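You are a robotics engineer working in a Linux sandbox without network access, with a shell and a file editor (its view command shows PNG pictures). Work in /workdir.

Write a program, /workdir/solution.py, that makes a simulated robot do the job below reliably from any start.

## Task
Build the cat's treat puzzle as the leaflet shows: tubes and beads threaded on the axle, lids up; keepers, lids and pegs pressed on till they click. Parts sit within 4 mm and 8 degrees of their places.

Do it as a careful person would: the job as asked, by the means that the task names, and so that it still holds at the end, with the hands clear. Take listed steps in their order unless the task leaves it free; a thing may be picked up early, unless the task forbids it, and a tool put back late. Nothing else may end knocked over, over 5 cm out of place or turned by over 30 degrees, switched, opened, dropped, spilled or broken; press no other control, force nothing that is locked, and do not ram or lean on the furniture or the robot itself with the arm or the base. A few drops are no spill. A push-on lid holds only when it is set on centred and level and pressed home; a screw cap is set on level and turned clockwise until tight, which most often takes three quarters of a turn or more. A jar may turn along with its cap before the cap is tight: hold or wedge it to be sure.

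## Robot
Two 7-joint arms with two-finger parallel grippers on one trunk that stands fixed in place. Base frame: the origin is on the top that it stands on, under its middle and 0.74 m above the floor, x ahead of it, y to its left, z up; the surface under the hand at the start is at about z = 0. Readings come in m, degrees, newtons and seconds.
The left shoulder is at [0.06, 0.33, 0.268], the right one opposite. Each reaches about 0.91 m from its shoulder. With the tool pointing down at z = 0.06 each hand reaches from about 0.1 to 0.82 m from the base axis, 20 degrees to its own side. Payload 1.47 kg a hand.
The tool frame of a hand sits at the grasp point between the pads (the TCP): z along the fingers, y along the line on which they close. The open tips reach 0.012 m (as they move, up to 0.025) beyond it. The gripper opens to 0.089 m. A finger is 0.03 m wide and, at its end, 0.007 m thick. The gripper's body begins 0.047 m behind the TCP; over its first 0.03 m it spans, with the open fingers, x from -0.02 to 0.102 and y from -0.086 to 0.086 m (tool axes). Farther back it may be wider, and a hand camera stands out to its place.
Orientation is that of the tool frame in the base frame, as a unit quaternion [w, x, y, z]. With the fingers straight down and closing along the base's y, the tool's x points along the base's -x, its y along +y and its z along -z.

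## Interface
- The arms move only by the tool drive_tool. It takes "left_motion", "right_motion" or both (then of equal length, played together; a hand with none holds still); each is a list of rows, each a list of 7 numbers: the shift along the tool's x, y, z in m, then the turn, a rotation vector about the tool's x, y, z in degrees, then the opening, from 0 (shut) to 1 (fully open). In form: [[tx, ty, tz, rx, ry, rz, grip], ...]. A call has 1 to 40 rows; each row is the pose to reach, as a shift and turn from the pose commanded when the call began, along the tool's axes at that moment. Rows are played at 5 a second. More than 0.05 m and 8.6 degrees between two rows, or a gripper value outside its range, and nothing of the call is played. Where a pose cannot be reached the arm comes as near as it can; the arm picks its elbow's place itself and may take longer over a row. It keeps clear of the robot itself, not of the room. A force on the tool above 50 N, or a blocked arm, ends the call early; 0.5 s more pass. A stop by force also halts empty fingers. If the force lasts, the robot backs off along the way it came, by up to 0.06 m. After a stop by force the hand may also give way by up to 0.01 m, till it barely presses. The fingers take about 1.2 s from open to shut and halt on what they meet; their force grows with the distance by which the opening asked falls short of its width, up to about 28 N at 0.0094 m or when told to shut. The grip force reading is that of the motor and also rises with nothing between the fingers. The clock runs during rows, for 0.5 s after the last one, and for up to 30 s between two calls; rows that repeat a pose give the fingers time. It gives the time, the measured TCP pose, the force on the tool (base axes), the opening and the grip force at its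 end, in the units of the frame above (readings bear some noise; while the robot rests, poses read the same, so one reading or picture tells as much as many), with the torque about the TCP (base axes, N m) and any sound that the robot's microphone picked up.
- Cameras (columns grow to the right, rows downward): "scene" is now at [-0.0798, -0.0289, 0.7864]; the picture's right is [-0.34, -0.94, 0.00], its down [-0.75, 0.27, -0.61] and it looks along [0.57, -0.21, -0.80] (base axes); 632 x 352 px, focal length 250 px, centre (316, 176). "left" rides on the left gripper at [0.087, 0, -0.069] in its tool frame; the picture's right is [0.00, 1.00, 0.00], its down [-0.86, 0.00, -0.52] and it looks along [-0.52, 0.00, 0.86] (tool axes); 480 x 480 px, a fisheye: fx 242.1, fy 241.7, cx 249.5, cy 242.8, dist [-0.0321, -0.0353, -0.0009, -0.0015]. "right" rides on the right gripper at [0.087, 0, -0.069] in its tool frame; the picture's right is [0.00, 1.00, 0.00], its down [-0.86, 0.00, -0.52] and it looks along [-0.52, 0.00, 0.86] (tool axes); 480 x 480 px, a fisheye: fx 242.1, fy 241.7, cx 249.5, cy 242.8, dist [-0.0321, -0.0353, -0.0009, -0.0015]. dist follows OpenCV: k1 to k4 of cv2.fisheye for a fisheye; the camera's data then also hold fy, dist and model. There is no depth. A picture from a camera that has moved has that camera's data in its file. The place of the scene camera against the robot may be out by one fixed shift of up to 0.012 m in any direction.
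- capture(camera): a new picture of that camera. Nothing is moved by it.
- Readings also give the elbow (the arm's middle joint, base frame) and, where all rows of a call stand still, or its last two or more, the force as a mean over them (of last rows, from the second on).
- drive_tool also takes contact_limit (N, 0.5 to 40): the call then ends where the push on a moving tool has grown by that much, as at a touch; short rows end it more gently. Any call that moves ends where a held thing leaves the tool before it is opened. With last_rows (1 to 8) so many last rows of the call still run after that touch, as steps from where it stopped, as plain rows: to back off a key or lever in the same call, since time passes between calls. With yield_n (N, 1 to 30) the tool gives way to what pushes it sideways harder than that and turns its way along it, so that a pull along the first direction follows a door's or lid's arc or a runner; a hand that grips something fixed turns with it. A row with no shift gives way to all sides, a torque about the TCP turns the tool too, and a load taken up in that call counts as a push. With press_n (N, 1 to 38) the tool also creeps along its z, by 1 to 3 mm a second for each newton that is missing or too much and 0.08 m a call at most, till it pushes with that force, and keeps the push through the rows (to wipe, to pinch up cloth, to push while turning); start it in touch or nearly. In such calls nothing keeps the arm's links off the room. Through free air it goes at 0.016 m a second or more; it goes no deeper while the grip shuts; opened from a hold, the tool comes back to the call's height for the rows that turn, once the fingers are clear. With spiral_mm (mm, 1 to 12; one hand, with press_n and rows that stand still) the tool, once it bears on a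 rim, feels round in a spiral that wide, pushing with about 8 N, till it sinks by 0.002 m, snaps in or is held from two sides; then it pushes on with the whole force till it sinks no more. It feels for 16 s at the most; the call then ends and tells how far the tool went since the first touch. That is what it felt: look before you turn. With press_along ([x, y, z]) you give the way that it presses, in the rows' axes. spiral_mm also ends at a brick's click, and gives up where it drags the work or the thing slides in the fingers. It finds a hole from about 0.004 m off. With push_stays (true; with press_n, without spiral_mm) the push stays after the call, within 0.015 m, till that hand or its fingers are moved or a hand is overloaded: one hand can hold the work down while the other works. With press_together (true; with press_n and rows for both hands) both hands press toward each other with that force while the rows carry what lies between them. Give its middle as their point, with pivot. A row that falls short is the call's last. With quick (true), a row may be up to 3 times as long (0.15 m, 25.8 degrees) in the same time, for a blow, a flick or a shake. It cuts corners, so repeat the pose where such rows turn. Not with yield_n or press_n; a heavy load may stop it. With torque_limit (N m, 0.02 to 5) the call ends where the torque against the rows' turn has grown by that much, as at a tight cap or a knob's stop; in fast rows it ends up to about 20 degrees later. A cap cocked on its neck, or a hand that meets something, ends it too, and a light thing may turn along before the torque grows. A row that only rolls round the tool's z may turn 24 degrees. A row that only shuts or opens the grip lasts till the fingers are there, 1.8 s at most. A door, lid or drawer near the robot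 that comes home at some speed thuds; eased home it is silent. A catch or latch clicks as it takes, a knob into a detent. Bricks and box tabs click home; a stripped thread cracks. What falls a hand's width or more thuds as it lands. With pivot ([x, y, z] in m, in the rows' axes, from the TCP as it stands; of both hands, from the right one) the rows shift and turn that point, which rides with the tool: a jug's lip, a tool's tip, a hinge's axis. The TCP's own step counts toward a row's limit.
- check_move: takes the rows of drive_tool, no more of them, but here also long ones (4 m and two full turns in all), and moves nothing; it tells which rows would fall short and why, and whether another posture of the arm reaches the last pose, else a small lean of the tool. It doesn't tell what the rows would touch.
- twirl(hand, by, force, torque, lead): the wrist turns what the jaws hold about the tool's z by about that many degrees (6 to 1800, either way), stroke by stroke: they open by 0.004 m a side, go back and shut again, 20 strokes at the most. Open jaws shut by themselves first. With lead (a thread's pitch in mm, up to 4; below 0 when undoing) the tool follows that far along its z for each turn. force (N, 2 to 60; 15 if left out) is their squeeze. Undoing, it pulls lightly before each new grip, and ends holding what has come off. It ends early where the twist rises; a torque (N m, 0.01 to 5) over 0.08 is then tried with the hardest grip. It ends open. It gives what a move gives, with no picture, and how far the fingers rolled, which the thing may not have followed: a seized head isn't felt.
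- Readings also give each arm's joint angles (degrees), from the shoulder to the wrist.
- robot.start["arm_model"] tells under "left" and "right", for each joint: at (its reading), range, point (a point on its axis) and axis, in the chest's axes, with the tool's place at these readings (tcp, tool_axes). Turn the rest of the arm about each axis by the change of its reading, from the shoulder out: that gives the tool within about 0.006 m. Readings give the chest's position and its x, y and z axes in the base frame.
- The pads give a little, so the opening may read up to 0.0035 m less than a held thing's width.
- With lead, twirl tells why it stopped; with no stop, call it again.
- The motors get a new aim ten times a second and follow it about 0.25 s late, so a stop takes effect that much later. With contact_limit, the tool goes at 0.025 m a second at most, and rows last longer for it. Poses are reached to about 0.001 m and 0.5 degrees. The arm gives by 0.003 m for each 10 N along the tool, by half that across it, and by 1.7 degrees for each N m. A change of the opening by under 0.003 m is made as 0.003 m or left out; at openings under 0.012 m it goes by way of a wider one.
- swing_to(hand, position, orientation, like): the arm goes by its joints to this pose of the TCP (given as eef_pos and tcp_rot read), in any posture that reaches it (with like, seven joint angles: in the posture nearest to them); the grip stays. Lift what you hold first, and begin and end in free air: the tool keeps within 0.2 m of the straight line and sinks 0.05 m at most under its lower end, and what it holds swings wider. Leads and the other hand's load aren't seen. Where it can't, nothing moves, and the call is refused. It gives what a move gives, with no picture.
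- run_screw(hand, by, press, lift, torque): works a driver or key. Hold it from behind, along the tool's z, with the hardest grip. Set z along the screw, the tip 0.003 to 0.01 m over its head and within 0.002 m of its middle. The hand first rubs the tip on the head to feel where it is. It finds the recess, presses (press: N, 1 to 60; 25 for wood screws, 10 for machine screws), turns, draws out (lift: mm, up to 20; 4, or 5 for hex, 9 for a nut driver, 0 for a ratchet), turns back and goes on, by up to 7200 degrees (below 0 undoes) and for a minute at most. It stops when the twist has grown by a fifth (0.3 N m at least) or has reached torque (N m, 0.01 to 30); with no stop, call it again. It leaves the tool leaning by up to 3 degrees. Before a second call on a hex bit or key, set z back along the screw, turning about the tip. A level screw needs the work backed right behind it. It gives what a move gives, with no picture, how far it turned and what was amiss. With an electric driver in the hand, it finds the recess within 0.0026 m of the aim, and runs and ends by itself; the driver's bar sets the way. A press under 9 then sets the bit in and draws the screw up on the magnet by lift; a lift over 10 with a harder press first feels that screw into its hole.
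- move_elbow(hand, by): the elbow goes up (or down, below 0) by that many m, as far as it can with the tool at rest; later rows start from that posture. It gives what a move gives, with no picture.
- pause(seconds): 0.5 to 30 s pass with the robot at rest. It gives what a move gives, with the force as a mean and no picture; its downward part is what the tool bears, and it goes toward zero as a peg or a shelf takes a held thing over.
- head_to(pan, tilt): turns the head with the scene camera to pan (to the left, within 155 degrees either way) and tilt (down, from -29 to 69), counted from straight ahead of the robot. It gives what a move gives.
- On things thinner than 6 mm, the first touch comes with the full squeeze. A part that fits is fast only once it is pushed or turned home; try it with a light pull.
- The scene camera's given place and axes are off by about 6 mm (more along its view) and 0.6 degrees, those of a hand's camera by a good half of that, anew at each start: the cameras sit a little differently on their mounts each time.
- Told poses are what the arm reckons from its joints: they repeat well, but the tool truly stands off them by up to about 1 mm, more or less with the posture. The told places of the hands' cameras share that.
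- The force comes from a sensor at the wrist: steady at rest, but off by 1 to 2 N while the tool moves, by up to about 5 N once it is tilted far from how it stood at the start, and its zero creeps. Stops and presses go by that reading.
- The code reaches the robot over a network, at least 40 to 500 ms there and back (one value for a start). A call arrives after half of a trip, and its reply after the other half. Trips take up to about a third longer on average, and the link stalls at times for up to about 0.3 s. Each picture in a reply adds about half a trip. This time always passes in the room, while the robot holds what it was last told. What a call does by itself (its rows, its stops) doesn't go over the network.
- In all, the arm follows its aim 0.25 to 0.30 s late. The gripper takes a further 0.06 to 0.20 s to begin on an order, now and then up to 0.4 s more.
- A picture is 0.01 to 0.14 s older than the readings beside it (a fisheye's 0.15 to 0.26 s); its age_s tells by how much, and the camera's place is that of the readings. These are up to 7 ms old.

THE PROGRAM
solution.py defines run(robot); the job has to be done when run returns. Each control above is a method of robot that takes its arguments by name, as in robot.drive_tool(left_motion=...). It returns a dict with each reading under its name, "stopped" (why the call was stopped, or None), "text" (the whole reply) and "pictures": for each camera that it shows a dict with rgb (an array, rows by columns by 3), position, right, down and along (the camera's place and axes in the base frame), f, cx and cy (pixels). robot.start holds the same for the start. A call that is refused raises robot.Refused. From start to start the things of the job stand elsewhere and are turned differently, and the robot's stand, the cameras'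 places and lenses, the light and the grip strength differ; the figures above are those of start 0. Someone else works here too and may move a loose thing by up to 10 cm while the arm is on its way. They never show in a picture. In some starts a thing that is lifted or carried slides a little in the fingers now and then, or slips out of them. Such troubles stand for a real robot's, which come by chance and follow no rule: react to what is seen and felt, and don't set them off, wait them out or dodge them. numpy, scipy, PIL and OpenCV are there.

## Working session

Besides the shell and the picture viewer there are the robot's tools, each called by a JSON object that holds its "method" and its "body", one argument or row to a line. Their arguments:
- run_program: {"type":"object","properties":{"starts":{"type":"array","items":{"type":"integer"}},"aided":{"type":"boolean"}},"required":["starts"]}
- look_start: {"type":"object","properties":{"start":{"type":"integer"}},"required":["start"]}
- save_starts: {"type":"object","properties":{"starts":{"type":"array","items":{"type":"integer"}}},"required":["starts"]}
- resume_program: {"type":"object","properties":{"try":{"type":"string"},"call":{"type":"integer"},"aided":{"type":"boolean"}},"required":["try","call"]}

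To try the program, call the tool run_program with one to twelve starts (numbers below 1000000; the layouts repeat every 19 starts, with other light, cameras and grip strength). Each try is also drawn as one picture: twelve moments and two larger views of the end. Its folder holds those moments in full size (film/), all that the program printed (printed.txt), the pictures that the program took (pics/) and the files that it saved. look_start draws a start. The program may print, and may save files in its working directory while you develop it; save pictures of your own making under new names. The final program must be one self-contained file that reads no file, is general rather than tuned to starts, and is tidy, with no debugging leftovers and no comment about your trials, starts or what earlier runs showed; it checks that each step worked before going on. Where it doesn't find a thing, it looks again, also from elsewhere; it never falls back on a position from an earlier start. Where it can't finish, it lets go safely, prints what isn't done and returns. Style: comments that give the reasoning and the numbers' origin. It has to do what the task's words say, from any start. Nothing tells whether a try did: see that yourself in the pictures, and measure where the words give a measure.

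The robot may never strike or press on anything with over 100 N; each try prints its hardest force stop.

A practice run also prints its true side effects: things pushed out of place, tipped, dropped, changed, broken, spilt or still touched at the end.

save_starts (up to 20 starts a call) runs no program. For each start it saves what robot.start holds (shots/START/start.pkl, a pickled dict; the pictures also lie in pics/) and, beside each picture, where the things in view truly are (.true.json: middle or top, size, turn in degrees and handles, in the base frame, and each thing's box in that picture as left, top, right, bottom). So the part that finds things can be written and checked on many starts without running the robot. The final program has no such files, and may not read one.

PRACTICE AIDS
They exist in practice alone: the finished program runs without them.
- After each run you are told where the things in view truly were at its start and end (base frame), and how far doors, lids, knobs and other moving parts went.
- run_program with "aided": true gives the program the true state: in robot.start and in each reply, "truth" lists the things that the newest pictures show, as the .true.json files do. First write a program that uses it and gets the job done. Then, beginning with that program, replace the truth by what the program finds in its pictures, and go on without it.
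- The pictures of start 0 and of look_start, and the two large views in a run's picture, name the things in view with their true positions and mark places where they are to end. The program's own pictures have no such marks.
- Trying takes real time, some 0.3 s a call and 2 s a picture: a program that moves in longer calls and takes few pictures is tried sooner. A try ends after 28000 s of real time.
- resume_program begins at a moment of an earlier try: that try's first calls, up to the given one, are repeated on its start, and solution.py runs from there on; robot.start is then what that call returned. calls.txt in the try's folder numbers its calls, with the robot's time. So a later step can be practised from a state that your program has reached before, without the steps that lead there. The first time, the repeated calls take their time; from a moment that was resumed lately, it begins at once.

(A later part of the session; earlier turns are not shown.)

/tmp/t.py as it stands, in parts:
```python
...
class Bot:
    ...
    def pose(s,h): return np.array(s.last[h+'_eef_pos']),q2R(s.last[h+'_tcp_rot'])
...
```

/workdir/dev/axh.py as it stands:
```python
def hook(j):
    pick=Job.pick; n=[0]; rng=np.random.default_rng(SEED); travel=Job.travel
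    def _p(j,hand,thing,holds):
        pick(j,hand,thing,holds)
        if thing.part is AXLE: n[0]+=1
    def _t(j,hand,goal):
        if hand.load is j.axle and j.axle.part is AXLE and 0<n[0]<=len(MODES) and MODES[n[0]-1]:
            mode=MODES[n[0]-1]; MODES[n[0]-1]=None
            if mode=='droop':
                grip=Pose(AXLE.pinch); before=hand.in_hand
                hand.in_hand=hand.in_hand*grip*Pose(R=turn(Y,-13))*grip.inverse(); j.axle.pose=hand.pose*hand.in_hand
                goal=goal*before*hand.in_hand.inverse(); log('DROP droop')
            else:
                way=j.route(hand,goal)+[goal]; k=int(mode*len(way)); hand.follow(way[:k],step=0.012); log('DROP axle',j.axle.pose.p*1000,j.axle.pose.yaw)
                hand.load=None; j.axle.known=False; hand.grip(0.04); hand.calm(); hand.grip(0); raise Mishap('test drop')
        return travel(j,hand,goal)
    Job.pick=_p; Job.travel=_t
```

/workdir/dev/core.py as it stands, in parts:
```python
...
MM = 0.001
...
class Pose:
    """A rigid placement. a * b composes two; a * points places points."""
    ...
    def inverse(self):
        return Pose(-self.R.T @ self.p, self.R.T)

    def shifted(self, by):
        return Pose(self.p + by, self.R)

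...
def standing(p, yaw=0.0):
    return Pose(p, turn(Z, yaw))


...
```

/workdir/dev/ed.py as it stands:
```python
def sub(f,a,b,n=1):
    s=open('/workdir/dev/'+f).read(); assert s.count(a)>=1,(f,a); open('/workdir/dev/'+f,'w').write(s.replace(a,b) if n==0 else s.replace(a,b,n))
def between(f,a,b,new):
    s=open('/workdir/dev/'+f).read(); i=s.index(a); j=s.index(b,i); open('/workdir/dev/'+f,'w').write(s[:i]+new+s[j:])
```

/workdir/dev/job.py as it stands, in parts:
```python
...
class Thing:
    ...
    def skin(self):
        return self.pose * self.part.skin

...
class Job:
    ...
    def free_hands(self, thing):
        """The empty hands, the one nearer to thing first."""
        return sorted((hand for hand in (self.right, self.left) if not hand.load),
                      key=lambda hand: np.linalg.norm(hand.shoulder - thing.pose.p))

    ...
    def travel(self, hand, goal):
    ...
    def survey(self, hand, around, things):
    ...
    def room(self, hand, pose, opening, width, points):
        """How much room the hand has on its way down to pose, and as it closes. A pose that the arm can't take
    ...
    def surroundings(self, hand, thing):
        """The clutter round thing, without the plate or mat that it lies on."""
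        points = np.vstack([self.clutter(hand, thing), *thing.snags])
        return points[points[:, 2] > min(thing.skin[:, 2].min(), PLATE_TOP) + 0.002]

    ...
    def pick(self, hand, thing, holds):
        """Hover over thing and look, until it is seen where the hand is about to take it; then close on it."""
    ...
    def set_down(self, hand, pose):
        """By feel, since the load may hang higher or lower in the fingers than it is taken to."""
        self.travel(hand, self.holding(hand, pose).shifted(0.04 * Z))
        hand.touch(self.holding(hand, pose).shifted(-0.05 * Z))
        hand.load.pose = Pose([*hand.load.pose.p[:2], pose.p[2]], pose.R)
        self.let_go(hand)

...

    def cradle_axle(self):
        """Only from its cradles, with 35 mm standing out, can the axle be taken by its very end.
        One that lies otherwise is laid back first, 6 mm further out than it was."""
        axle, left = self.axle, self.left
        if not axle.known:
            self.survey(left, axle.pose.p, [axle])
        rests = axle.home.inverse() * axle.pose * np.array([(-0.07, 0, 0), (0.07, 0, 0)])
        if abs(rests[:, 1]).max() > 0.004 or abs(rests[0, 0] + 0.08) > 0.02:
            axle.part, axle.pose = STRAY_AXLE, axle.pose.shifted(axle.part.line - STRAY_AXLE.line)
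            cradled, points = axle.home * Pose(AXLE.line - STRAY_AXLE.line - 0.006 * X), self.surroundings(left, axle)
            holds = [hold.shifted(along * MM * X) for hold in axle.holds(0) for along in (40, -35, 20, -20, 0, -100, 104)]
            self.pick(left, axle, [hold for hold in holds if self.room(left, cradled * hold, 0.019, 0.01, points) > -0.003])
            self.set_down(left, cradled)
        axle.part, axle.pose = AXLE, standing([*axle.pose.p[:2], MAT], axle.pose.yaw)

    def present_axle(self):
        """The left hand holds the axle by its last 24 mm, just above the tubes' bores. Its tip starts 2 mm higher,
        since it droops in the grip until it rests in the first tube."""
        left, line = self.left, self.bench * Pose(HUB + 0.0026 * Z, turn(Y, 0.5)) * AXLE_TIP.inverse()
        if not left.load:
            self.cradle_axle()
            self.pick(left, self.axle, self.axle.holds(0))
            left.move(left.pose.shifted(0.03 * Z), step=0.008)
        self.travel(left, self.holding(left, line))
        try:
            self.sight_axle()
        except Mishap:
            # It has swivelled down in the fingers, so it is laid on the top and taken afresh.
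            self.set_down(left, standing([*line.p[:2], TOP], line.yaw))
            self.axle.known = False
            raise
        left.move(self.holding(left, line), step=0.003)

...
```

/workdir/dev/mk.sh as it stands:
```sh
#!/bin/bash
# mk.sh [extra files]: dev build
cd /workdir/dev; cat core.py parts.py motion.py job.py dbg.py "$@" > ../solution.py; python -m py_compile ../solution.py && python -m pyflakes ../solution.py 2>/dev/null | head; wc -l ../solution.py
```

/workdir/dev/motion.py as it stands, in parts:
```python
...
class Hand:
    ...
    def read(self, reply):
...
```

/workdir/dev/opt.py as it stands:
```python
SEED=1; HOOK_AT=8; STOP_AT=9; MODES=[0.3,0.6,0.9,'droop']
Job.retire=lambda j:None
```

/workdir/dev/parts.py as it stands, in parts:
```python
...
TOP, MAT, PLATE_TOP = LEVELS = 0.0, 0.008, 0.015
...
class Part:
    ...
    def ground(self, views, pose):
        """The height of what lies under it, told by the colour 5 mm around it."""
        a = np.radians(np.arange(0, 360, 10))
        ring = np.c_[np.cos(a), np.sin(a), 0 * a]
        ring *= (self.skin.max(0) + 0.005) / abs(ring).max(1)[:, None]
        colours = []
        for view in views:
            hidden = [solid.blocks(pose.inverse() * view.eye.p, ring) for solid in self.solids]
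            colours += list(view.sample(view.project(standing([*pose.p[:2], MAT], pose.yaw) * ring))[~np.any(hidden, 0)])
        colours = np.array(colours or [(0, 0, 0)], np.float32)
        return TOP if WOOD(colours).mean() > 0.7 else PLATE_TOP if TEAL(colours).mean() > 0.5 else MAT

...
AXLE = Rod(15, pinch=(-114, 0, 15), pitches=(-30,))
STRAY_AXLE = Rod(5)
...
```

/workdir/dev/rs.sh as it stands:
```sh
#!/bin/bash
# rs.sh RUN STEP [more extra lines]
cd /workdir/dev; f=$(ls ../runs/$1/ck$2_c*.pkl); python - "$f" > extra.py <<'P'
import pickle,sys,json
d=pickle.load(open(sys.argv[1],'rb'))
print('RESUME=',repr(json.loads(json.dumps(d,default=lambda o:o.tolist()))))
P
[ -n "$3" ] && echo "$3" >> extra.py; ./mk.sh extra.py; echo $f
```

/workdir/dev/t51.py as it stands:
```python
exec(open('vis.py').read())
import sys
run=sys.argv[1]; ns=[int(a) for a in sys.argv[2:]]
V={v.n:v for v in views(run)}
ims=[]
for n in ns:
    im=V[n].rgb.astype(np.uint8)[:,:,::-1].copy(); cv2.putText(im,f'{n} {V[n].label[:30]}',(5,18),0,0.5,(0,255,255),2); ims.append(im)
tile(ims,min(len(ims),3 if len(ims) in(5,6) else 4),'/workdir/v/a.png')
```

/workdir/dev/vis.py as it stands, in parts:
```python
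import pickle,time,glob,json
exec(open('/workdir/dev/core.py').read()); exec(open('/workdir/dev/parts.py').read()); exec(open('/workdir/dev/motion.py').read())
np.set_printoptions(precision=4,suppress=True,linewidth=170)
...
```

```bash
cd /workdir/dev; r=$(ls ../runs | tail -1); echo $r; ./lg $r 22 600 'DROP|truth axle \[|truth (pur|gre|ora|tube)|!!|pick |identified|HEARD|SHORT' 50 110
```

```text
053_start56
c23 DROP axle [472.7 93.7 105.4] -28.379824165492646
c26 !! thread_tube: test drop
c30 truth axle [0.456, 0.068, 0.013] yaw -24.0 tilt 158
c30 truth green treat tube [0.431, 0.139, 0.052] yaw 82.0 tilt 0
c34 identified axle#1 [453.2 69.5 8. ] -24 tilt 0
c34 pick left axle#1 w 10 room 11.1 heading -24 lean 0 tips z 9.5 snags 0 [95.3 -41.6 26.4]
c45 pick left axle w 10 room 0.3 heading -6 lean 30 tips z 9.5 snags 0 [-113.4 11.9 30.5]
c49 truth axle [0.52, 0.046, 0.023] yaw -6.0 tilt 158
c54 DROP axle [434.5 196.8 100.1] -50.066370711681806
c57 !! thread_tube: test drop
c61 truth axle [0.407, 0.181, 0.013] yaw -40.0 tilt 135
c61 truth green treat tube [0.425, 0.133, 0.052] yaw 84.0 tilt 0
c65 identified axle#1 [406.7 182.3 8. ] -40 tilt 0
c65 pick left axle#1 w 10 room 8.7 heading -40 lean 0 tips z 9.5 snags 0 [-76.2 64.8 26.4]
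c76 pick left axle w 10 room 0.4 heading -6 lean 30 tips z 9.5 snags 0 [-113.4 11.9 30.5]
c80 truth axle [0.519, 0.045, 0.023] yaw -6.0 tilt 135
c88 DROP axle [291.4 290.7 86.9] -79.94240495034758
c91 !! thread_tube: test drop
c95 truth axle [0.289, 0.299, 0.005] yaw -80.0 tilt 135
c99 identified axle#1 [292.8 288.9 8. ] -80 tilt 0
c99 pick left axle#1 w 10 room 113.6 heading -80 lean 30 tips z 9.5 snags 0 [-18.1 98.4 30.5]
c109 !! thread_tube: the fingers met something beside the axle, or didn't close on it
c113 truth axle [0.295, 0.3, 0.005] yaw -80.0 tilt 157
c117 identified axle#1 [297. 297.7 8. ] -80 tilt 0
c117 pick left axle#1 w 10 room 3.2 heading -80 lean 15 tips z 9.5 snags 4 [18.8 -102.3 29.4]
c126 !! thread_tube: the fingers met something beside the axle, or didn't close on it
c131 truth axle [0.288, 0.299, 0.005] yaw -79.0 tilt 113
c134 identified axle#1 [293.1 280.8 8. ] -79 tilt 0
c134 pick left axle#1 w 10 room -2.0 heading -79 lean 15 tips z 9.5 snags 8 [20.2 -102. 29.4]
c137 !! thread_tube: the left arm was stopped on its way
c138 pick left axle#1 w 10 room -2.0 heading -79 lean 15 tips z 9.5 snags 8 [20.2 -102. 29.4]
c141 truth purple treat tube [0.318, 0.138, 0.044] yaw 98.0 tilt 0
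c145 !! thread_tube: the fingers met something beside the axle, or didn't close on it
c152 identified axle#1 [292.9 288.9 8. ] -79 tilt 0
c152 pick left axle#1 w 10 room -1.5 heading -79 lean 30 tips z 9.5 snags 12 [-19.4 98.1 30.5]
c162 !! thread_tube: the fingers met something beside the axle, or didn't close on it
c171 identified axle#1 [290.7 293.5 8. ] -79 tilt 0
c171 pick left axle#1 w 10 room 0.4 heading -79 lean 30 tips z 9.5 snags 16 [-19.4 98.1 30.5]
c181 !! thread_tube: the fingers met something beside the axle, or didn't close on it
c185 truth axle [0.294, 0.3, 0.005] yaw -80.0 tilt 180
c189 identified axle#1 [300.1 275.9 8. ] -79 tilt 0
c189 pick left axle#1 w 10 room -2.6 heading -79 lean 30 tips z 9.5 snags 20 [-18.7 98.2 30.5]
c199 !! thread_tube: the fingers met something beside the axle, or didn't close on it
c199 !! The hands are not clear.
c199 !! Not done: purple tube, first bead, green tube, second bead, pushing the axle on, orange tube, centring
c199 !! end 199 calls 328 pics
```

```bash
cd /workdir/dev; python - <<'E'
exec(open('ed.py').read())
sub('parts.py','''        ring *= (self.skin.max(0) + 0.005) / abs(ring).max(1)[:, None]''','''        ring *= np.minimum(self.skin.max(0) + 0.005, 0.07) / abs(ring).max(1)[:, None]''')
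between('job.py','    def cradle_axle(self):','    def present_axle(self):','''    def cradle_axle(self):
        """Only from its cradles, with 35 mm standing out, can the axle be taken by its very end.
        One that lies otherwise is laid back first, 6 mm further out than it was, by a hold with room at both places."""
        axle = self.axle
        if not axle.known:
            self.survey(self.left, axle.pose.p, [axle])
        rests = axle.home.inverse() * axle.pose * np.array([(-0.07, 0, 0), (0.07, 0, 0)])
        if abs(rests[:, 1]).max() > 0.004 or abs(rests[0, 0] + 0.08) > 0.02:
            axle.part, axle.pose = STRAY_AXLE, axle.pose.shifted(axle.part.line - STRAY_AXLE.line)
            cradled, plans = axle.home * Pose(AXLE.line - STRAY_AXLE.line - 0.006 * X), []
            for along, hand in product((40, -35, 20, -20, 0, -100, 104), self.free_hands(axle)):
                hold, points = STRAY_AXLE.hold(0, 0).shifted(along * MM * X), self.surroundings(hand, axle)
                here, there = (self.room(hand, pose * hold, 0.019, 0.01, points) for pose in (axle.pose, cradled))
                plans.append((min(here, there + 0.005, 0.003), hand, hold))
            _, hand, hold = max(plans, key=lambda plan: plan[0])
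            self.pick(hand, axle, [hold])
            self.set_down(hand, cradled)
        axle.part, axle.pose = AXLE, standing([*axle.pose.p[:2], MAT], axle.pose.yaw)

''')
E
echo "SEED=1; HOOK_AT=8; STOP_AT=9; MODES=[0.9,0.75,0.45,'droop']
Job.retire=lambda j:None" > opt.py; ./rs.sh 048_start56 08 "$(cat axh.py opt.py)"
```

```text
2082 ../solution.py
../runs/048_start56/ck08_c127.pkl
```

{"method": "resume_program", "body": {
  "try": "048_start56",
  "call": 127,
  "aided": true
}}

```text
start 56: the program ran to its end; ended at 1255 s after 564 calls; force stops 0; side effects: none; picture: runs/054_start56/film.png
truly, at the start (base frame, m): cat puzzle base middle [0.527, -0.243, 0.021], turned 85.0 degrees; upright middle [0.445, -0.635, 0.072], turned 90.0 degrees; upright middle [0.525, -0.635, 0.072], turned -90.0 degrees; axle middle [0.521, 0.046, 0.023], turned -6.0 degrees; orange treat tube middle [0.53, 0.125, 0.052], turned 84.0 degrees; green treat tube middle [0.431, 0.136, 0.052], turned 84.0 degrees; purple treat tube middle [0.63, 0.114, 0.052], turned 84.0 degrees; spacer bead middle [0.635, -0.645, 0.018], turned 90.0 degrees; spacer bead middle [0.635, -0.585, 0.018], turned 90.0 degrees; paw cup middle [0.635, -0.495, 0.025], turned 90.0 degrees; axle keeper middle [0.445, -0.565, 0.016], turned 90.0 degrees; axle keeper middle [0.525, -0.565, 0.016], turned 90.0 degrees; tube lid middle [0.64, 0.204, 0.015], turned 84.0 degrees; tube lid middle [0.54, 0.215, 0.015], turned 84.0 degrees; tube lid middle [0.441, 0.226, 0.015], turned 84.0 degrees; maze peg middle [0.435, -0.51, 0.03], turned 90.0 degrees
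truly, at the end (base frame, m): cat puzzle base middle [0.526, -0.243, 0.021], turned 85.0 degrees; upright middle [0.467, -0.353, 0.079], turned 85.0 degrees; upright middle [0.486, -0.124, 0.079], turned -95.0 degrees; axle middle [0.501, 0.21, 0.026], turned -21.0 degrees; orange treat tube middle [0.53, 0.125, 0.052], turned 84.0 degrees; green treat tube middle [0.431, 0.136, 0.052], turned 84.0 degrees; purple treat tube middle [0.315, 0.14, 0.044], turned 100.0 degrees; spacer bead middle [0.635, -0.645, 0.018], turned 90.0 degrees; spacer bead middle [0.635, -0.585, 0.018], turned 90.0 degrees; paw cup middle [0.635, -0.495, 0.025], turned 90.0 degrees; axle keeper middle [0.445, -0.565, 0.016], turned 90.0 degrees; axle keeper middle [0.525, -0.565, 0.016], turned 90.0 degrees; tube lid middle [0.639, 0.203, 0.015], turned 84.0 degrees; tube lid middle [0.54, 0.214, 0.015], turned 84.0 degrees; tube lid middle [0.44, 0.225, 0.015], turned 84.0 degrees; maze peg middle [0.435, -0.51, 0.03], turned 90.0 degrees
317 thread_tube: test drop
425 thread_tube: test drop
516 thread_tube: test drop
636 thread_tube: not found: axle
754 thread_tube: not found: axle
870 thread_tube: not found: axle
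988 thread_tube: not found: axle
1111 thread_tube: not found: axle
1203 thread_tube: the axle is not where it seemed to be, or out of reach
1255 thread_tube: the axle is not where it seemed to be, or out of reach
1255 The hands are not clear.
1255 Not done: purple tube, first bead, green tube, second bead, pushing the axle on, orange tube, centring the axle, letting go of the axle, hanging the axle, spacing the tubes, first keeper, second keeper, lid on the orange tube, lid on the green tube, lid on the purple tube, peg 1, peg 2, peg 3, peg 4, cup, finding all parts in their places at the end
1255 end 564 calls 455 pics
```

```bash
cd /workdir/dev; r=$(ls ../runs | tail -1); echo $r; ./lg $r 22 600 'DROP|truth axle \[|truth (pur|gre|ora|tube)|!!|pick |identified|HEARD|SHORT' 50 110
```

```text
054_start56
c26 DROP axle [292.8 291. 90.4] -79.8883916529013
c29 !! thread_tube: test drop
c33 truth axle [0.291, 0.301, 0.005] yaw -80.0 tilt 0
c37 identified axle#1 [291.6 291.7 0. ] -79 tilt 0
c37 pick right axle#1 w 10 room 3.5 heading -79 lean 0 tips z 1.5 snags 0 [3.7 -19.6 26.4]
c51 pick left axle w 10 room 0.5 heading -6 lean 30 tips z 9.5 snags 0 [-113.4 11.9 30.5]
c57 truth axle [0.508, 0.047, 0.023] yaw -6.0 tilt 0
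c70 DROP axle [360.2 237.3 100.8] -65.12878840472987
c73 !! thread_tube: test drop
c78 truth axle [0.311, 0.227, 0.005] yaw -70.0 tilt 15
c81 identified axle#1 [310.5 227.7 0. ] -70 tilt 0
c81 pick right axle#1 w 10 room -2.5 heading -70 lean 0 tips z 1.5 snags 0 [-12. 32.9 26.4]
c94 pick left axle w 10 room 0.3 heading -6 lean 30 tips z 9.5 snags 0 [-113.4 11.9 30.5]
c100 truth axle [0.518, 0.045, 0.023] yaw -6.0 tilt 16
c105 DROP axle [480.8 186.1 99.7] -35.65224542165162
c108 !! thread_tube: test drop
c112 truth axle [0.501, 0.21, 0.026] yaw -21.0 tilt 68
c115 identified False [480.8 186.1 99.7] -36 tilt 0
c121 identified False [480.8 186.1 99.7] -36 tilt 0
c127 identified False [480.8 186.1 99.7] -36 tilt 0
c133 identified False [480.8 186.1 99.7] -36 tilt 0
c139 identified False [480.8 186.1 99.7] -36 tilt 0
c146 identified False [480.8 186.1 99.7] -36 tilt 0
c152 identified False [480.8 186.1 99.7] -36 tilt 0
c158 identified False [480.8 186.1 99.7] -36 tilt 0
c164 identified False [480.8 186.1 99.7] -36 tilt 0
c170 identified False [480.8 186.1 99.7] -36 tilt 0
c176 identified False [480.8 186.1 99.7] -36 tilt 0
c183 identified False [480.8 186.1 99.7] -36 tilt 0
c183 !! thread_tube: not found: axle
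c189 identified False [480.8 186.1 99.7] -36 tilt 0
c195 identified False [480.8 186.1 99.7] -36 tilt 0
c201 identified False [480.8 186.1 99.7] -36 tilt 0
c207 identified False [480.8 186.1 99.7] -36 tilt 0
c213 identified False [480.8 186.1 99.7] -36 tilt 0
c219 identified False [480.8 186.1 99.7] -36 tilt 0
c225 identified False [480.8 186.1 99.7] -36 tilt 0
c231 identified False [480.8 186.1 99.7] -36 tilt 0
c237 identified False [480.8 186.1 99.7] -36 tilt 0
c243 identified False [480.8 186.1 99.7] -36 tilt 0
c249 identified False [480.8 186.1 99.7] -36 tilt 0
c256 identified False [480.8 186.1 99.7] -36 tilt 0
c256 !! thread_tube: not found: axle
c262 identified False [480.8 186.1 99.7] -36 tilt 0
c268 identified False [480.8 186.1 99.7] -36 tilt 0
c274 identified False [480.8 186.1 99.7] -36 tilt 0
c280 identified False [480.8 186.1 99.7] -36 tilt 0
c286 identified False [480.8 186.1 99.7] -36 tilt 0
c293 identified False [480.8 186.1 99.7] -36 tilt 0
c299 identified False [480.8 186.1 99.7] -36 tilt 0
... 50 more
```

```bash
cd /workdir/dev; ./lg 054_start56 108 135 'find|pic ' 14 130;  ./lg 054_start56 480 600 'identified axle|pick |rod' 14 130; python t51.py 054_start56 315 316 
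```

```text
c112 pic 312 l overlook<sweep<survey<cradle_axle<present_axle<thread_tube
c115 pic 313 l overlook<sweep<survey<cradle_axle<present_axle<thread_tube
c115 find axle 0.62 t0 z8 true z [0.02, 0.032] tilt 68 [-2. 2.5 -3. -0.2]
c115 find axle#1 0.45 t0 z8 tilt 68 [-165.3 -269.4 -13. -71.4]
c118 pic 314 l overlook<sweep<survey<cradle_axle<present_axle<thread_tube
c121 pic 315 l overlook<sweep<survey<cradle_axle<present_axle<thread_tube
c121 find axle 0.63 t0 z8 true z [0.02, 0.032] tilt 68 [-3.3 2. -3. -0.2]
c121 find axle#1 0.59 t0 z8 tilt 68 [-4.6 4.1 -13. -0.2]
c124 pic 316 l overlook<sweep<survey<cradle_axle<present_axle<thread_tube
c127 pic 317 l overlook<sweep<survey<cradle_axle<present_axle<thread_tube
c127 find axle 0.64 t0 z8 true z [0.02, 0.032] tilt 68 [-3.1 2.3 -3. -0.2]
c127 find axle#1 0.42 t0 z8 tilt 68 [-165.5 -260.1 -13. -69.8]
c130 pic 318 l overlook<sweep<survey<cradle_axle<present_axle<thread_tube
c133 pic 319 l overlook<sweep<survey<cradle_axle<present_axle<thread_tube
... 2 more
c529 identified axle#1 [427.3 -237.1 15. ] 85 tilt 0
c529 pick right axle#1 w 10 room 18.1 heading 85 lean 0 tips z 16.5 snags 0 [-2.9 -34.9 26.4]
c536 rod m 0.20 true z [0.02, 0.032] tilt 68 vs truth [-72.3 -447.3 4. -74.8]
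c558 identified axle#1 [428.3 -237.2 15. ] 85 tilt 0
c558 pick right axle#1 w 10 room 19.1 heading 85 lean 0 tips z 16.5 snags 0 [-2.9 -34.9 26.4]
c564 rod m 0.17 true z [0.02, 0.032] tilt 68 vs truth [-73.4 -447.1 4. -73.8]
```

View /workdir/v/a.png

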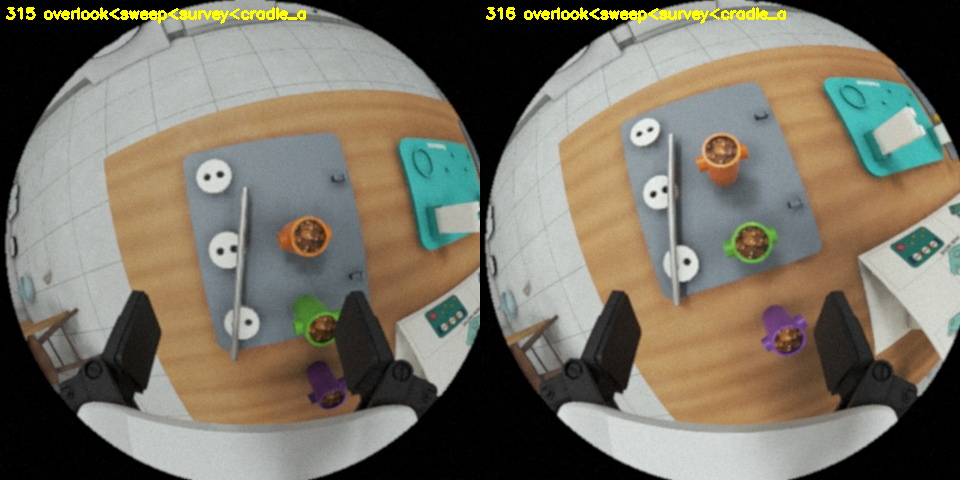

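```bash
cd /workdir/dev; echo "SEED=1; HOOK_AT=8; STOP_AT=9; MODES=['droop']
Job.retire=lambda j:None" > opt.py; python - <<'E'
s=open('axh.py').read()
s=s.replace("""                grip=Pose(AXLE.pinch); before=hand.in_hand
""","""                travel(j,hand,goal); grip=Pose(AXLE.pinch); before=hand.in_hand
""")
open('axh.py','w').write(s)
E
./rs.sh 048_start56 08 "$(cat axh.py opt.py)"
```

```text
2082 ../solution.py
../runs/048_start56/ck08_c127.pkl
```

{"method": "resume_program", "body": {
  "try": "048_start56",
  "call": 127,
  "aided": true
}}

```text
start 56: the program ran to its end; ended at 390 s after 75 calls; force stops 0; side effects: cz axle is still touched; picture: runs/055_start56/film.png
truly, at the start (base frame, m): cat puzzle base middle [0.527, -0.243, 0.021], turned 85.0 degrees; upright middle [0.445, -0.635, 0.072], turned 90.0 degrees; upright middle [0.525, -0.635, 0.072], turned -90.0 degrees; axle middle [0.521, 0.046, 0.023], turned -6.0 degrees; orange treat tube middle [0.53, 0.125, 0.052], turned 84.0 degrees; green treat tube middle [0.431, 0.136, 0.052], turned 84.0 degrees; purple treat tube middle [0.63, 0.114, 0.052], turned 84.0 degrees; spacer bead middle [0.635, -0.645, 0.018], turned 90.0 degrees; spacer bead middle [0.635, -0.585, 0.018], turned 90.0 degrees; paw cup middle [0.635, -0.495, 0.025], turned 90.0 degrees; axle keeper middle [0.445, -0.565, 0.016], turned 90.0 degrees; axle keeper middle [0.525, -0.565, 0.016], turned 90.0 degrees; tube lid middle [0.64, 0.204, 0.015], turned 84.0 degrees; tube lid middle [0.54, 0.215, 0.015], turned 84.0 degrees; tube lid middle [0.441, 0.226, 0.015], turned 84.0 degrees; maze peg middle [0.435, -0.51, 0.03], turned 90.0 degrees
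truly, at the end (base frame, m): cat puzzle base middle [0.526, -0.243, 0.021], turned 85.0 degrees; upright middle [0.486, -0.124, 0.079], turned -95.0 degrees; axle middle [0.289, 0.293, 0.066], turned -80.0 degrees; orange treat tube middle [0.53, 0.125, 0.052], turned 84.0 degrees; green treat tube middle [0.431, 0.136, 0.052], turned 84.0 degrees; purple treat tube middle [0.295, 0.263, 0.044], turned 100.0 degrees; axle keeper middle [0.445, -0.565, 0.016], turned 90.0 degrees; axle keeper middle [0.525, -0.565, 0.016], turned 90.0 degrees; tube lid middle [0.64, 0.204, 0.015], turned 84.0 degrees; tube lid middle [0.54, 0.215, 0.015], turned 84.0 degrees; tube lid middle [0.441, 0.226, 0.015], turned 84.0 degrees; cat puzzle board middle [0.532, 0.14, 0.012], turned 84.0 degrees
390 Not done: first bead, green tube, second bead, pushing the axle on, orange tube, centring the axle, letting go of the axle, hanging the axle, spacing the tubes, first keeper, second keeper, lid on the orange tube, lid on the green tube, lid on the purple tube, peg 1, peg 2, peg 3, peg 4, cup, finding all parts in their places at the end
390 end 75 calls 308 pics
```

```bash
cd /workdir/dev; r=$(ls ../runs | tail -1); echo $r; ./lg $r 22 600 'DROP|truth axle \[|truth (pur|gre|ora|tube)|!!|pick |identified|HEARD|SHORT|sight_axle axle|STEP' 30 130
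```

```text
055_start56
c25 DROP droop
c31 truth axle [0.286, 0.309, 0.04] yaw -80.0 tilt 13
c35 fit sight_axle axle d [-3.8 18.8 -23.3] [11.9 2.1 -0.2] m 0.81 true z [0.009, 0.071] tilt 13 vs truth [-2.4 12.6 2.2 -0. ] tip
c40 truth axle [0.289, 0.293, 0.066] yaw -80.0 tilt 1
c44 fit sight_axle axle d [0.6 -3. -0.2] [0.1 0. 0. ] m 0.87 true z [0.06, 0.073] vs truth [-1.5 10.1 -0.7 -0.1] tip [307.6 187.3 
c44 pick right purple tube w 40 room 3.7 heading 100 lean 20 tips z 32.4 snags 0 [0. 0. 60.]
c75 STEP 10 <lambda>
c75 !! Not done: first bead, green tube, second bead, pushing the axle on, orange tube, centring the axle, letting go of the axle,
c75 !! end 75 calls 308 pics
```

```bash
cd /workdir/dev; wc -l core.py parts.py motion.py job.py dbg.py; cat mk.sh; ls /workdir/runs | tail -5
```

```text
   461 core.py
   243 parts.py
   250 motion.py
   997 job.py
   111 dbg.py
  2062 total
#!/bin/bash
# mk.sh [extra files]: dev build
cd /workdir/dev; cat core.py parts.py motion.py job.py dbg.py "$@" > ../solution.py; python -m py_compile ../solution.py && python -m pyflakes ../solution.py 2>/dev/null | head; wc -l ../solution.py
051_start56
052_start56
053_start56
054_start56
055_start56
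```

```bash
cd /workdir/dev; cat core.py
```

```text
from functools import cached_property
from itertools import compress, product

import cv2
import numpy as np
from scipy.spatial import ConvexHull, cKDTree
from scipy.spatial.transform import Rotation

MM = 0.001
X, Y, Z = np.eye(3)


# ---------------------------------------------------------------- geometry

def turn(axis, degrees):
    return Rotation.from_rotvec(np.asarray(axis) * np.radians(degrees)).as_matrix()


def nearest_rotation(m):
    u, _, v = np.linalg.svd(m)
    return u @ v


def wrap(degrees, period=360.0):
    return (degrees + period / 2) % period - period / 2


def unit(v):
    return v / np.linalg.norm(v, axis=-1, keepdims=True)


def thinned(points, spacing):
    cells = (points / spacing).round() @ (1, 1e3, 1e6)
    return points[np.sort(np.unique(cells, return_index=True)[1])]


class Relief:
    """Height of the highest of some points within 20 mm of each place, in cells of 5 mm round the robot."""

    def __init__(self, points, floor):
        heights = np.full((560, 560), floor, np.float32)
        np.maximum.at(heights, self.cells(points), points[:, 2])
        self.heights = cv2.dilate(heights, cv2.getStructuringElement(cv2.MORPH_ELLIPSE, (9, 9)))

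    @staticmethod
    def cells(points):
        return tuple((points[..., k] / 0.005 + 280.5).astype(int) for k in (0, 1))

    def depth(self, points):
        return self.heights[self.cells(points)] - points[..., 2]


def cheapest_lanes(costs):
    """The lane to take at each station (row of costs), starting and ending in the middle one. Swerving costs extra."""
    lanes = np.arange(costs.shape[1])
    middle = len(lanes) // 2
    total, sources = np.where(lanes == middle, 0, np.inf), []
    for row in costs[1:]:
        options = total[:, None] + row * (1 + 0.15 * (lanes - lanes[:, None]) ** 2)
        sources.append(options.argmin(0))
        total = options.min(0)
    way = [middle]
    for source in sources[::-1]:
        way.append(source[way[-1]])
    return np.array(way[::-1]) - middle, total[middle]


class Pose:
    """A rigid placement. a * b composes two; a * points places points."""

    def __init__(self, p=(0, 0, 0), R=np.eye(3)):
        self.p, self.R = np.array(p, float), np.array(R, float)

    def __mul__(self, other):
        if isinstance(other, Pose):
            return Pose(self.p + self.R @ other.p, self.R @ other.R)
        return np.asarray(other, float) @ self.R.T + self.p

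    def inverse(self):
        return Pose(-self.R.T @ self.p, self.R.T)

    def shifted(self, by):
        return Pose(self.p + by, self.R)

    def nudged(self, six):
        """Shifted and turned (rotation vector, radians) in its own axes."""
        return self * Pose(six[:3], Rotation.from_rotvec(six[3:]).as_matrix())

    @property
    def yaw(self):
        return np.degrees(np.arctan2(self.R[1, 0], self.R[0, 0]))

    @property
    def tilt(self):
        return np.degrees(np.arccos(np.clip(self.R[2, 2], -1, 1)))


def standing(p, yaw=0.0):
    return Pose(p, turn(Z, yaw))


class Solid:
    """A convex piece of a part, from its corner points in mm."""

    def __init__(self, corners):
        self.corners = np.array(corners, float) * MM
        hull = ConvexHull(self.corners)
        self.faces, self.triangles = hull.equations, hull.simplices
        self.planes = np.unique(self.faces.round(7), axis=0)
        edges = [(i, j, *np.delete(hull.simplices[i], k))
                 for i, beside in enumerate(hull.neighbors) for k, j in enumerate(beside)
                 if i < j and self.faces[i, :3] @ self.faces[j, :3] < 0.99999]
        self.edges = np.array(edges)

    @cached_property
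    def skin(self):
        """Points on it, some 6 mm apart. Those on its corners and edges come first, so that thinning keeps them."""
        points = [self.corners]
        for a, b in self.corners[self.edges[:, 2:]]:
            points.append(np.linspace(a, b, int(np.linalg.norm(b - a) / 0.006) + 2))
        for a, b, c in self.corners[self.triangles]:
            count = int(np.linalg.norm([b - a, c - b, a - c], axis=1).max() / 0.006) + 1
            i, j = np.triu_indices(count + 1)
            points.append(a + np.outer(j / count, b - a) + np.outer(i / count, c - b))
        return thinned(np.vstack(points), 0.003)

    def moved(self, pose):
        return Solid(pose * self.corners / MM)

    def rim(self, eye, spacing):
        """Points on the outline as seen from eye, and the way out of it at each."""
        facing = self.faces[:, :3] @ eye + self.faces[:, 3] > 0
        edges = self.edges[facing[self.edges[:, 0]] != facing[self.edges[:, 1]]]
        a, b = self.corners[edges[:, 2]], self.corners[edges[:, 3]]
        out = unit(np.cross(a - eye, b - a))
        out *= np.sign(((a - self.corners.mean(0)) * out).sum(1))[:, None]
        length = np.linalg.norm(b - a, axis=1)
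        end = np.cumsum(length)
        at = np.arange(spacing / 2, length.sum(), spacing)
        i = np.searchsorted(end, at)
        return b[i] + (a - b)[i] * ((end[i] - at) / length[i])[:, None], out[i]

    def blocks(self, eye, points, reach=np.inf):
        """Which lines of sight from eye through points meet the solid (reach 1: before the point)."""
        height = self.planes[:, :3] @ eye + self.planes[:, 3]
        rate = (points - eye) @ self.planes[:, :3].T + 1e-12
        t = -height / rate
        enter = np.where(rate < 0, t, 0).max(1, initial=0)
        leave = np.where(rate > 0, t, reach).min(1, initial=reach)
        return enter < leave

    def distance(self, points):
        """How far the points lie outside the solid, at least; below 0 inside it."""
        return (points @ self.planes[:, :3].T + self.planes[:, 3]).max(-1)


def box(x, y, z):
    return Solid([(a, b, c) for a in x for b in y for c in z])


def lathe(profile, axis=2, at=(0, 0, 0)):
    """A round solid from (place along the axis, radius) pairs."""
    a = np.radians(np.arange(0, 360, 10))
    rings = np.vstack([np.c_[r * np.cos(a), r * np.sin(a), np.full(len(a), h)] for h, r in profile])
    return Solid(np.roll(rings, axis - 2, axis=1) + at)


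def slab(x, y, profile):
    """A plate with rounded corners, centred at plus and minus x and y, from (height, radius) pairs."""
    a = np.radians(np.linspace(0, 90, 10))
    return Solid([(i * (x + r * c), j * (y + r * s), h)
                  for c, s in zip(np.cos(a), np.sin(a)) for i in (-1, 1) for j in (-1, 1) for h, r in profile])


# ---------------------------------------------------------------- pictures

TCP_FROM_CAMERA = np.array([0, 0.039, 0.104])


def colour_balance(rgb):
    """Gains that take a hand camera's cast and brightness out of its pictures, from one of the whole work.
    The foot of it shows the hand's white body, which the wood's glow tints a little warm."""
    body = np.median(rgb[452:472, 200:280], (0, 1))
    return (1.03, 1, 0.96) / body * body[1] * 126 / rgb[100:380, 100:380, 1].mean()


class View:
    """A hand camera's fisheye picture. The camera is placed by the TCP's reading, from which its told place
    strays by a millimetre or two with the posture; mount corrects for how it sits on the hand."""

    def __init__(self, picture, hand, mount, balance):
        self.rgb = (picture["rgb"] * balance).astype(np.float32)
        axes = nearest_rotation(np.array([picture["right"], picture["down"], picture["along"]]).T)
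        self.hand, self.told = hand, Pose(hand.p - axes @ TCP_FROM_CAMERA, axes)
        self.focal = np.array([picture["f"], picture["fy"]])
        self.centre = np.array([picture["cx"], picture["cy"]])
        self.lens = np.r_[picture["dist"][::-1], 1.0]
        self.mount = mount
        self.screens = []

    @property
    def eye(self):
        return self.told.nudged(self.mount)

    def project(self, points, eye=None):
        q = (eye or self.eye).inverse() * points
        side = np.hypot(q[..., 0], q[..., 1]) + 1e-12
        angle = np.minimum(np.arctan2(side, q[..., 2]), 1.4)
        return q[..., :2] * (angle * np.polyval(self.lens, angle ** 2) / side)[..., None] * self.focal + self.centre

    def rays(self, pixels):
        q = (np.asarray(pixels, float) - self.centre) / self.focal
        bent = np.hypot(q[..., 0], q[..., 1]) + 1e-12
        angle = bent
        for _ in range(10):
            angle = bent / np.polyval(self.lens, np.minimum(angle, 1.4) ** 2)
        return np.concatenate([q * (np.sin(angle) / bent)[..., None], np.cos(angle)[..., None]], -1) @ self.eye.R.T

    def at_height(self, pixels, z):
        rays, eye = self.rays(pixels), self.eye.p
        return eye + rays * ((z - eye[2]) / np.minimum(rays[..., 2], -1e-3))[..., None]

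    def sample(self, pixels):
        p = pixels.astype(np.float32).reshape(len(pixels), -1, 2)
        return cv2.remap(self.rgb, p[..., 0], p[..., 1], cv2.INTER_LINEAR).reshape(*pixels.shape[:-1], 3)

    def shows(self, points, patch):
        """Which points lie inside the picture's circle, and not behind the hand or a part of another kind."""
        eye = self.eye
        pixels = self.project(points, eye)
        shown = (np.linalg.norm(pixels - self.centre, axis=1) < 232) & (abs(pixels - 239.5) < 235).all(1)
        for solids, pose, patches in self.screens:
            back = pose.inverse()
            for solid in () if patch in patches else solids:
                shown &= ~solid.blocks(back * eye.p, back * points, 1.0)
        return shown


def hsv(rgb):
    h = cv2.cvtColor(rgb.reshape(-1, 1, 3) / np.float32(255), cv2.COLOR_RGB2HSV).reshape(rgb.shape)
    return h[..., 0], h[..., 1], h[..., 2]


def ramp(x, low, high):
    return np.clip((x - low) / (high - low), 0, 1)


def tint(hue, spread, pale, deep):
    """A soft test for a colour: hue within spread degrees, saturation from pale (0) to deep (1), not black."""
    def test(rgb):
        h, s, v = hsv(rgb)
        return ramp(abs(wrap(h - hue)), spread + 5, spread - 5) * ramp(s, pale, deep) * ramp(v, 0.05, 0.11)
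    return test


def whiteness(rgb):
    """Rises by 1 from the grey mat to white plastic, which is about 1.7 times as bright in any light."""
    return np.log(np.maximum(rgb.min(-1), 50)) / np.log(1.7)


def magenta(rgb):
    """Red and blue against green, which neither the light's colour nor the wood's glow changes:
    about 0 for wood and mat, 0.3 for the pink cup, 0.5 to 1.2 for the purple tube."""
    r, g, b = np.moveaxis(rgb + 5, -1, 0)
    return np.log(r * b / g ** 2)


def pinkness(rgb):
    return ramp(magenta(rgb), -0.15, 0.45)


def purpleness(rgb):
    """The red beads are as high in magenta, but have no more blue than green."""
    return ramp(magenta(rgb), 0.1, 0.65) * ramp(rgb[..., 2] / (rgb[..., 1] + 5), 0.8, 1.1)


def blueness(rgb):
    """Rises by 1 from the mat to a keeper, and as much from wood to a keeper's side that is black with shade."""
    r, g, b = np.moveaxis(np.log(rgb + 8), -1, 0)
    return np.maximum(b - g - 2 * np.maximum(r - g - 0.2, 0), -0.3) / 0.45


def orangeness(rgb):
    """Orange plastic has the hue of the wooden top, but is deeper and brighter: twice as much of both together."""
    h, s, v = hsv(rgb)
    return ramp(abs(wrap(h - 25)), 20, 10) * np.log(np.maximum(s * s * v / 0.08, 1)) / 0.8


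def tealness(rgb):
    """0 for wood, mat and white, 1 to 2 for the base's top, a third of that for its sides."""
    return np.maximum(rgb[..., 1] - rgb[..., 0], 0) / 60


def darkness(rgb):
    return -np.log(np.maximum(rgb.max(-1), 15))


def greyness(rgb):
    """Rises by about 1 from the wooden top to steel, whatever the colour of the light."""
    return np.log((rgb[..., 2] + 10) / (rgb[..., 0] + 10)) / 0.6


class Patch:
    """Solids that stand out in a picture by a colour. Their outline is trusted only above the height lit
    and where the solids in covers don't hide it."""

    def __init__(self, solids, colour, lit=-np.inf, covers=()):
        self.solids, self.colour, self.lit, self.covers = solids, colour, lit * MM, covers
        self.corners = np.vstack([solid.corners for solid in solids])
        self.middle = (self.corners.min(0) + self.corners.max(0)) / 2

    def outline(self, view, pose):
        """Points of the outline in the part's frame, their pixels and the outward normals there."""
        eye = pose.inverse() * view.eye.p
        spacing = 2.5 * np.linalg.norm(eye - self.middle) / view.focal[0]
        points, outs = [], []
        for solid in self.solids:
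            p, out = solid.rim(eye, spacing)
            free = p[:, 2] > self.lit
            for other in self.solids:
                if other is not solid:
                    free &= ~other.blocks(eye, p + out * spacing * 0.4)
            for other in self.covers:
                free &= ~other.blocks(eye, p, 1.0)
            points.append(p[free])
            outs.append(out[free])
        points, outs = np.vstack(points), np.vstack(outs)
        shown = view.shows(pose * points, self)
        points, outs = points[shown], outs[shown]
        pixels = view.project(pose * points)
        along = view.project(pose * (points + 1e-4 * unit(np.cross(points - eye, outs)))) - pixels
        normals = unit(along[:, ::-1] * (1, -1))
        normals *= np.sign(((view.project(pose * (points + 1e-4 * outs)) - pixels) * normals).sum(1))[:, None]
        return points, pixels, normals

    def edges(self, view, pose, reach):
        """Where the picture shows the outline, searched reach pixels to either side of the model's."""
        points, pixels, normals = self.outline(view, pose)
        if not len(points):
            return points, pixels, normals, 0
        steps = np.arange(-reach - 4, reach + 4.1, 0.5)
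        line = pixels[:, None] + normals[:, None] * steps[:, None]
        aside = normals[:, None, ::-1] * (0.8, -0.8)
        strip = (view.sample(line - aside) + view.sample(line) + view.sample(line + aside)) / 3
        window = np.lib.stride_tricks.sliding_window_view
        own = window(self.colour(strip), 17, axis=1)
        colours = window(strip, 17, axis=1)
        change = np.linalg.norm(colours[..., 5:8].mean(-1) - colours[..., 9:12].mean(-1), axis=-1)
        drop = own[..., 3:7].mean(-1) - own[..., 10:14].mean(-1)
        merit = drop * np.sqrt(change) * (1 - 0.4 * (steps[8:-8] / reach) ** 2)
        rows, best = np.arange(len(points)), merit.argmax(1)
        # Blur mixes the colours of both sides; the edge lies where the mix is even.
        profile = colours[rows, best]
        inner, outer = profile[..., 3:6].mean(-1), profile[..., 11:14].mean(-1)
        span = inner - outer
        share = ((profile[..., 5:12] - outer[..., None]) * span[..., None]).sum(1) / ((span ** 2).sum(1)[:, None] + 1)
        offset = steps[8:-8][best] + 0.5 * np.clip(share, -0.2, 1.2).sum(1) - 1.75
        seen = (drop[rows, best] > 0.3) & (np.linalg.norm(span, axis=1) > 12)
        return points[seen], (pixels + normals * offset[:, None])[seen], normals[seen], len(points)


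def fit(arrange, count, reaches):
    """Lay outlines on the pictures' edges. arrange(u) gives (patch, view, pose) triples for count unknowns,
    each scaled so that 1 is a likely error. Returns u and the share of the outlines that then lies on edges."""
    u = np.zeros(count)
    for reach in reaches:
        found = [patch.edges(view, pose, reach) for patch, view, pose in arrange(u)]

        def misses(u):
            return np.concatenate([((view.project(pose * points) - pixels) * normals).sum(1)
                                   for (_, view, pose), (points, pixels, normals, _) in zip(arrange(u), found)])
        for _ in range(4):
            miss = misses(u)
            rates = np.array([misses(u + 1e-3 * e) - miss for e in np.eye(count)]) / 1e-3
            weighted = rates / (1 + (4 * miss / reach) ** 2)
            # Errors of 0.3 px that run alike along an edge: all points together count as some 30.
            doubt = 0.3 ** 2 * max(len(miss) / 30, 1)
            u = u - np.linalg.solve(weighted @ rates.T + doubt * np.eye(count), weighted @ miss + doubt * u)
    return u, (abs(misses(u)) < 1).sum() / max(sum(edges[3] for edges in found), 12)


def likeliest(fits):
    """Of (pose, match) pairs."""
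    return max(fits, key=lambda fitted: fitted[1])


def refine(patches, views, pose, slack, frame=None, reaches=(7, 3, 2)):
    """The pose that fits best and how well. slack: likely errors in mm and degrees along and about
    the axes of frame, by default the room's axes at the part's middle."""
    frame = frame or Pose(pose * patches[0].middle)
    ways = np.diag(np.r_[np.multiply(slack[:3], MM), np.radians(slack[3:])])[np.flatnonzero(slack)]
    within = frame.inverse() * pose

    def placed(u):
        return frame.nudged(u @ ways) * within

    def arrange(u):
        there = placed(u)
        return [(patch, view, there) for view in views for patch in patches]
    u, match = fit(arrange, len(ways), reaches)
    return placed(u), match


def search(patch, views, around, radius, shapes, count):
    """The count likeliest places within radius of around. shapes are poses at x = y = 0 to be tried.
    A place is likely where the part's colour fills its level cuts and stops outside them on all four sides."""
    size = np.linalg.norm(np.ptp(patch.corners, axis=0))
    cell = np.clip(size / 50, 0.0015, 0.003)

    def grid(half, z):
        line = np.arange(-round(half / cell), round(half / cell) + 1) * cell
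        return np.stack(np.broadcast_arrays(line[:, None], line, z), -1)
    middle = np.r_[around[:2], 0]
    places = grid(radius + size / 2, 0) + middle
    layers, best, choice = {}, np.full(places.shape[:2], -np.inf), np.zeros(places.shape[:2], int)
    for k, shape in enumerate(shapes):
        heights = (shape * np.maximum(patch.corners, (-1, -1, patch.lit)))[:, 2]
        contrasts = []
        for z in np.unique((heights.min() + np.ptp(heights) * np.array([0.2, 0.5, 0.8])).round(3)):
            if z not in layers:
                layers[z] = np.min([patch.colour(view.sample(view.project(places + z * Z))) for view in views], 0)
            cut = grid(size / 2 + 3 * cell, z)
            inside = np.any([solid.distance(shape.inverse() * cut) < 0 for solid in patch.solids], 0).astype(np.uint8)
            if inside.any():
                beside = cv2.dilate(inside, np.ones((5, 5))) > inside
                level = cut[..., :2] @ turn(Z, shape.yaw)[:2, :2]
                a, b = np.moveaxis(level / (abs(level[inside > 0]).max(0) + cell), -1, 0)
                sides = [beside & side for side in (a >= abs(b), -a >= abs(b), b > abs(a), -b > abs(a))]
                contrasts.append([cv2.filter2D(layers[z], -1, inside / inside.sum() - side / max(side.sum(), 1))
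                                  for side in sides])
        score = 1 - np.exp(-3 * np.mean(contrasts, 0)).mean(0)
        choice[score > best] = k
        best = np.maximum(best, score)
    peaks = (best == cv2.dilate(best, np.ones((9, 9)))) & (best > 0.1) & (np.linalg.norm(places - middle, axis=-1) < radius)
    order = np.argsort(-best[peaks])[:count]
    return [shapes[k].shifted(p) for k, p in zip(choice[peaks][order], places[peaks][order])]


def trace(views, around, radius, yaws, cell):
    """The axle by its highlight, a bright line 235 mm long at the height of around.
    Returns its pose and how well the line shows (about 1 for the axle, up to 0.6 for other bright edges)."""
    length, flank = int(0.235 / cell) | 1, round(0.0075 / cell)
    # The near end is to be gripped, so that the line stops there counts as well.
    weights = np.r_[-np.ones(flank), np.ones(length), np.zeros(flank)] / length
    reach, half = round(radius / cell), len(weights) // 2
    along, across = (np.arange(-reach - more, reach + more + 1) * cell for more in (half, flank))
    level = np.stack(np.broadcast_arrays(along, across[:, None], 0.0), -1)
    best = None, -np.inf
    for yaw in yaws:
        places = standing(around, yaw) * level
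        ridges = []
        for view in views:
            bright = cv2.blur(whiteness(view.sample(view.project(places))), (3, int(0.004 / cell) | 1))
            ridges.append(bright[flank:-flank] - np.maximum(bright[2 * flank:], bright[:-2 * flank]))
        # The cap keeps the brightest stretch from outvoting the dimmer ends. What one view alone shows counts a quarter.
        ridges = np.tanh(np.maximum(ridges, 0) / 0.35)
        score = cv2.filter2D(0.75 * ridges.min(0) + 0.25 * ridges.max(0), -1, weights[None])[:, half:-half]
        i, j = np.unravel_index(score.argmax(), score.shape)
        if score[i, j] > best[1]:
            best = standing(places[i + flank, j + half], yaw), score[i, j]
    return best
```

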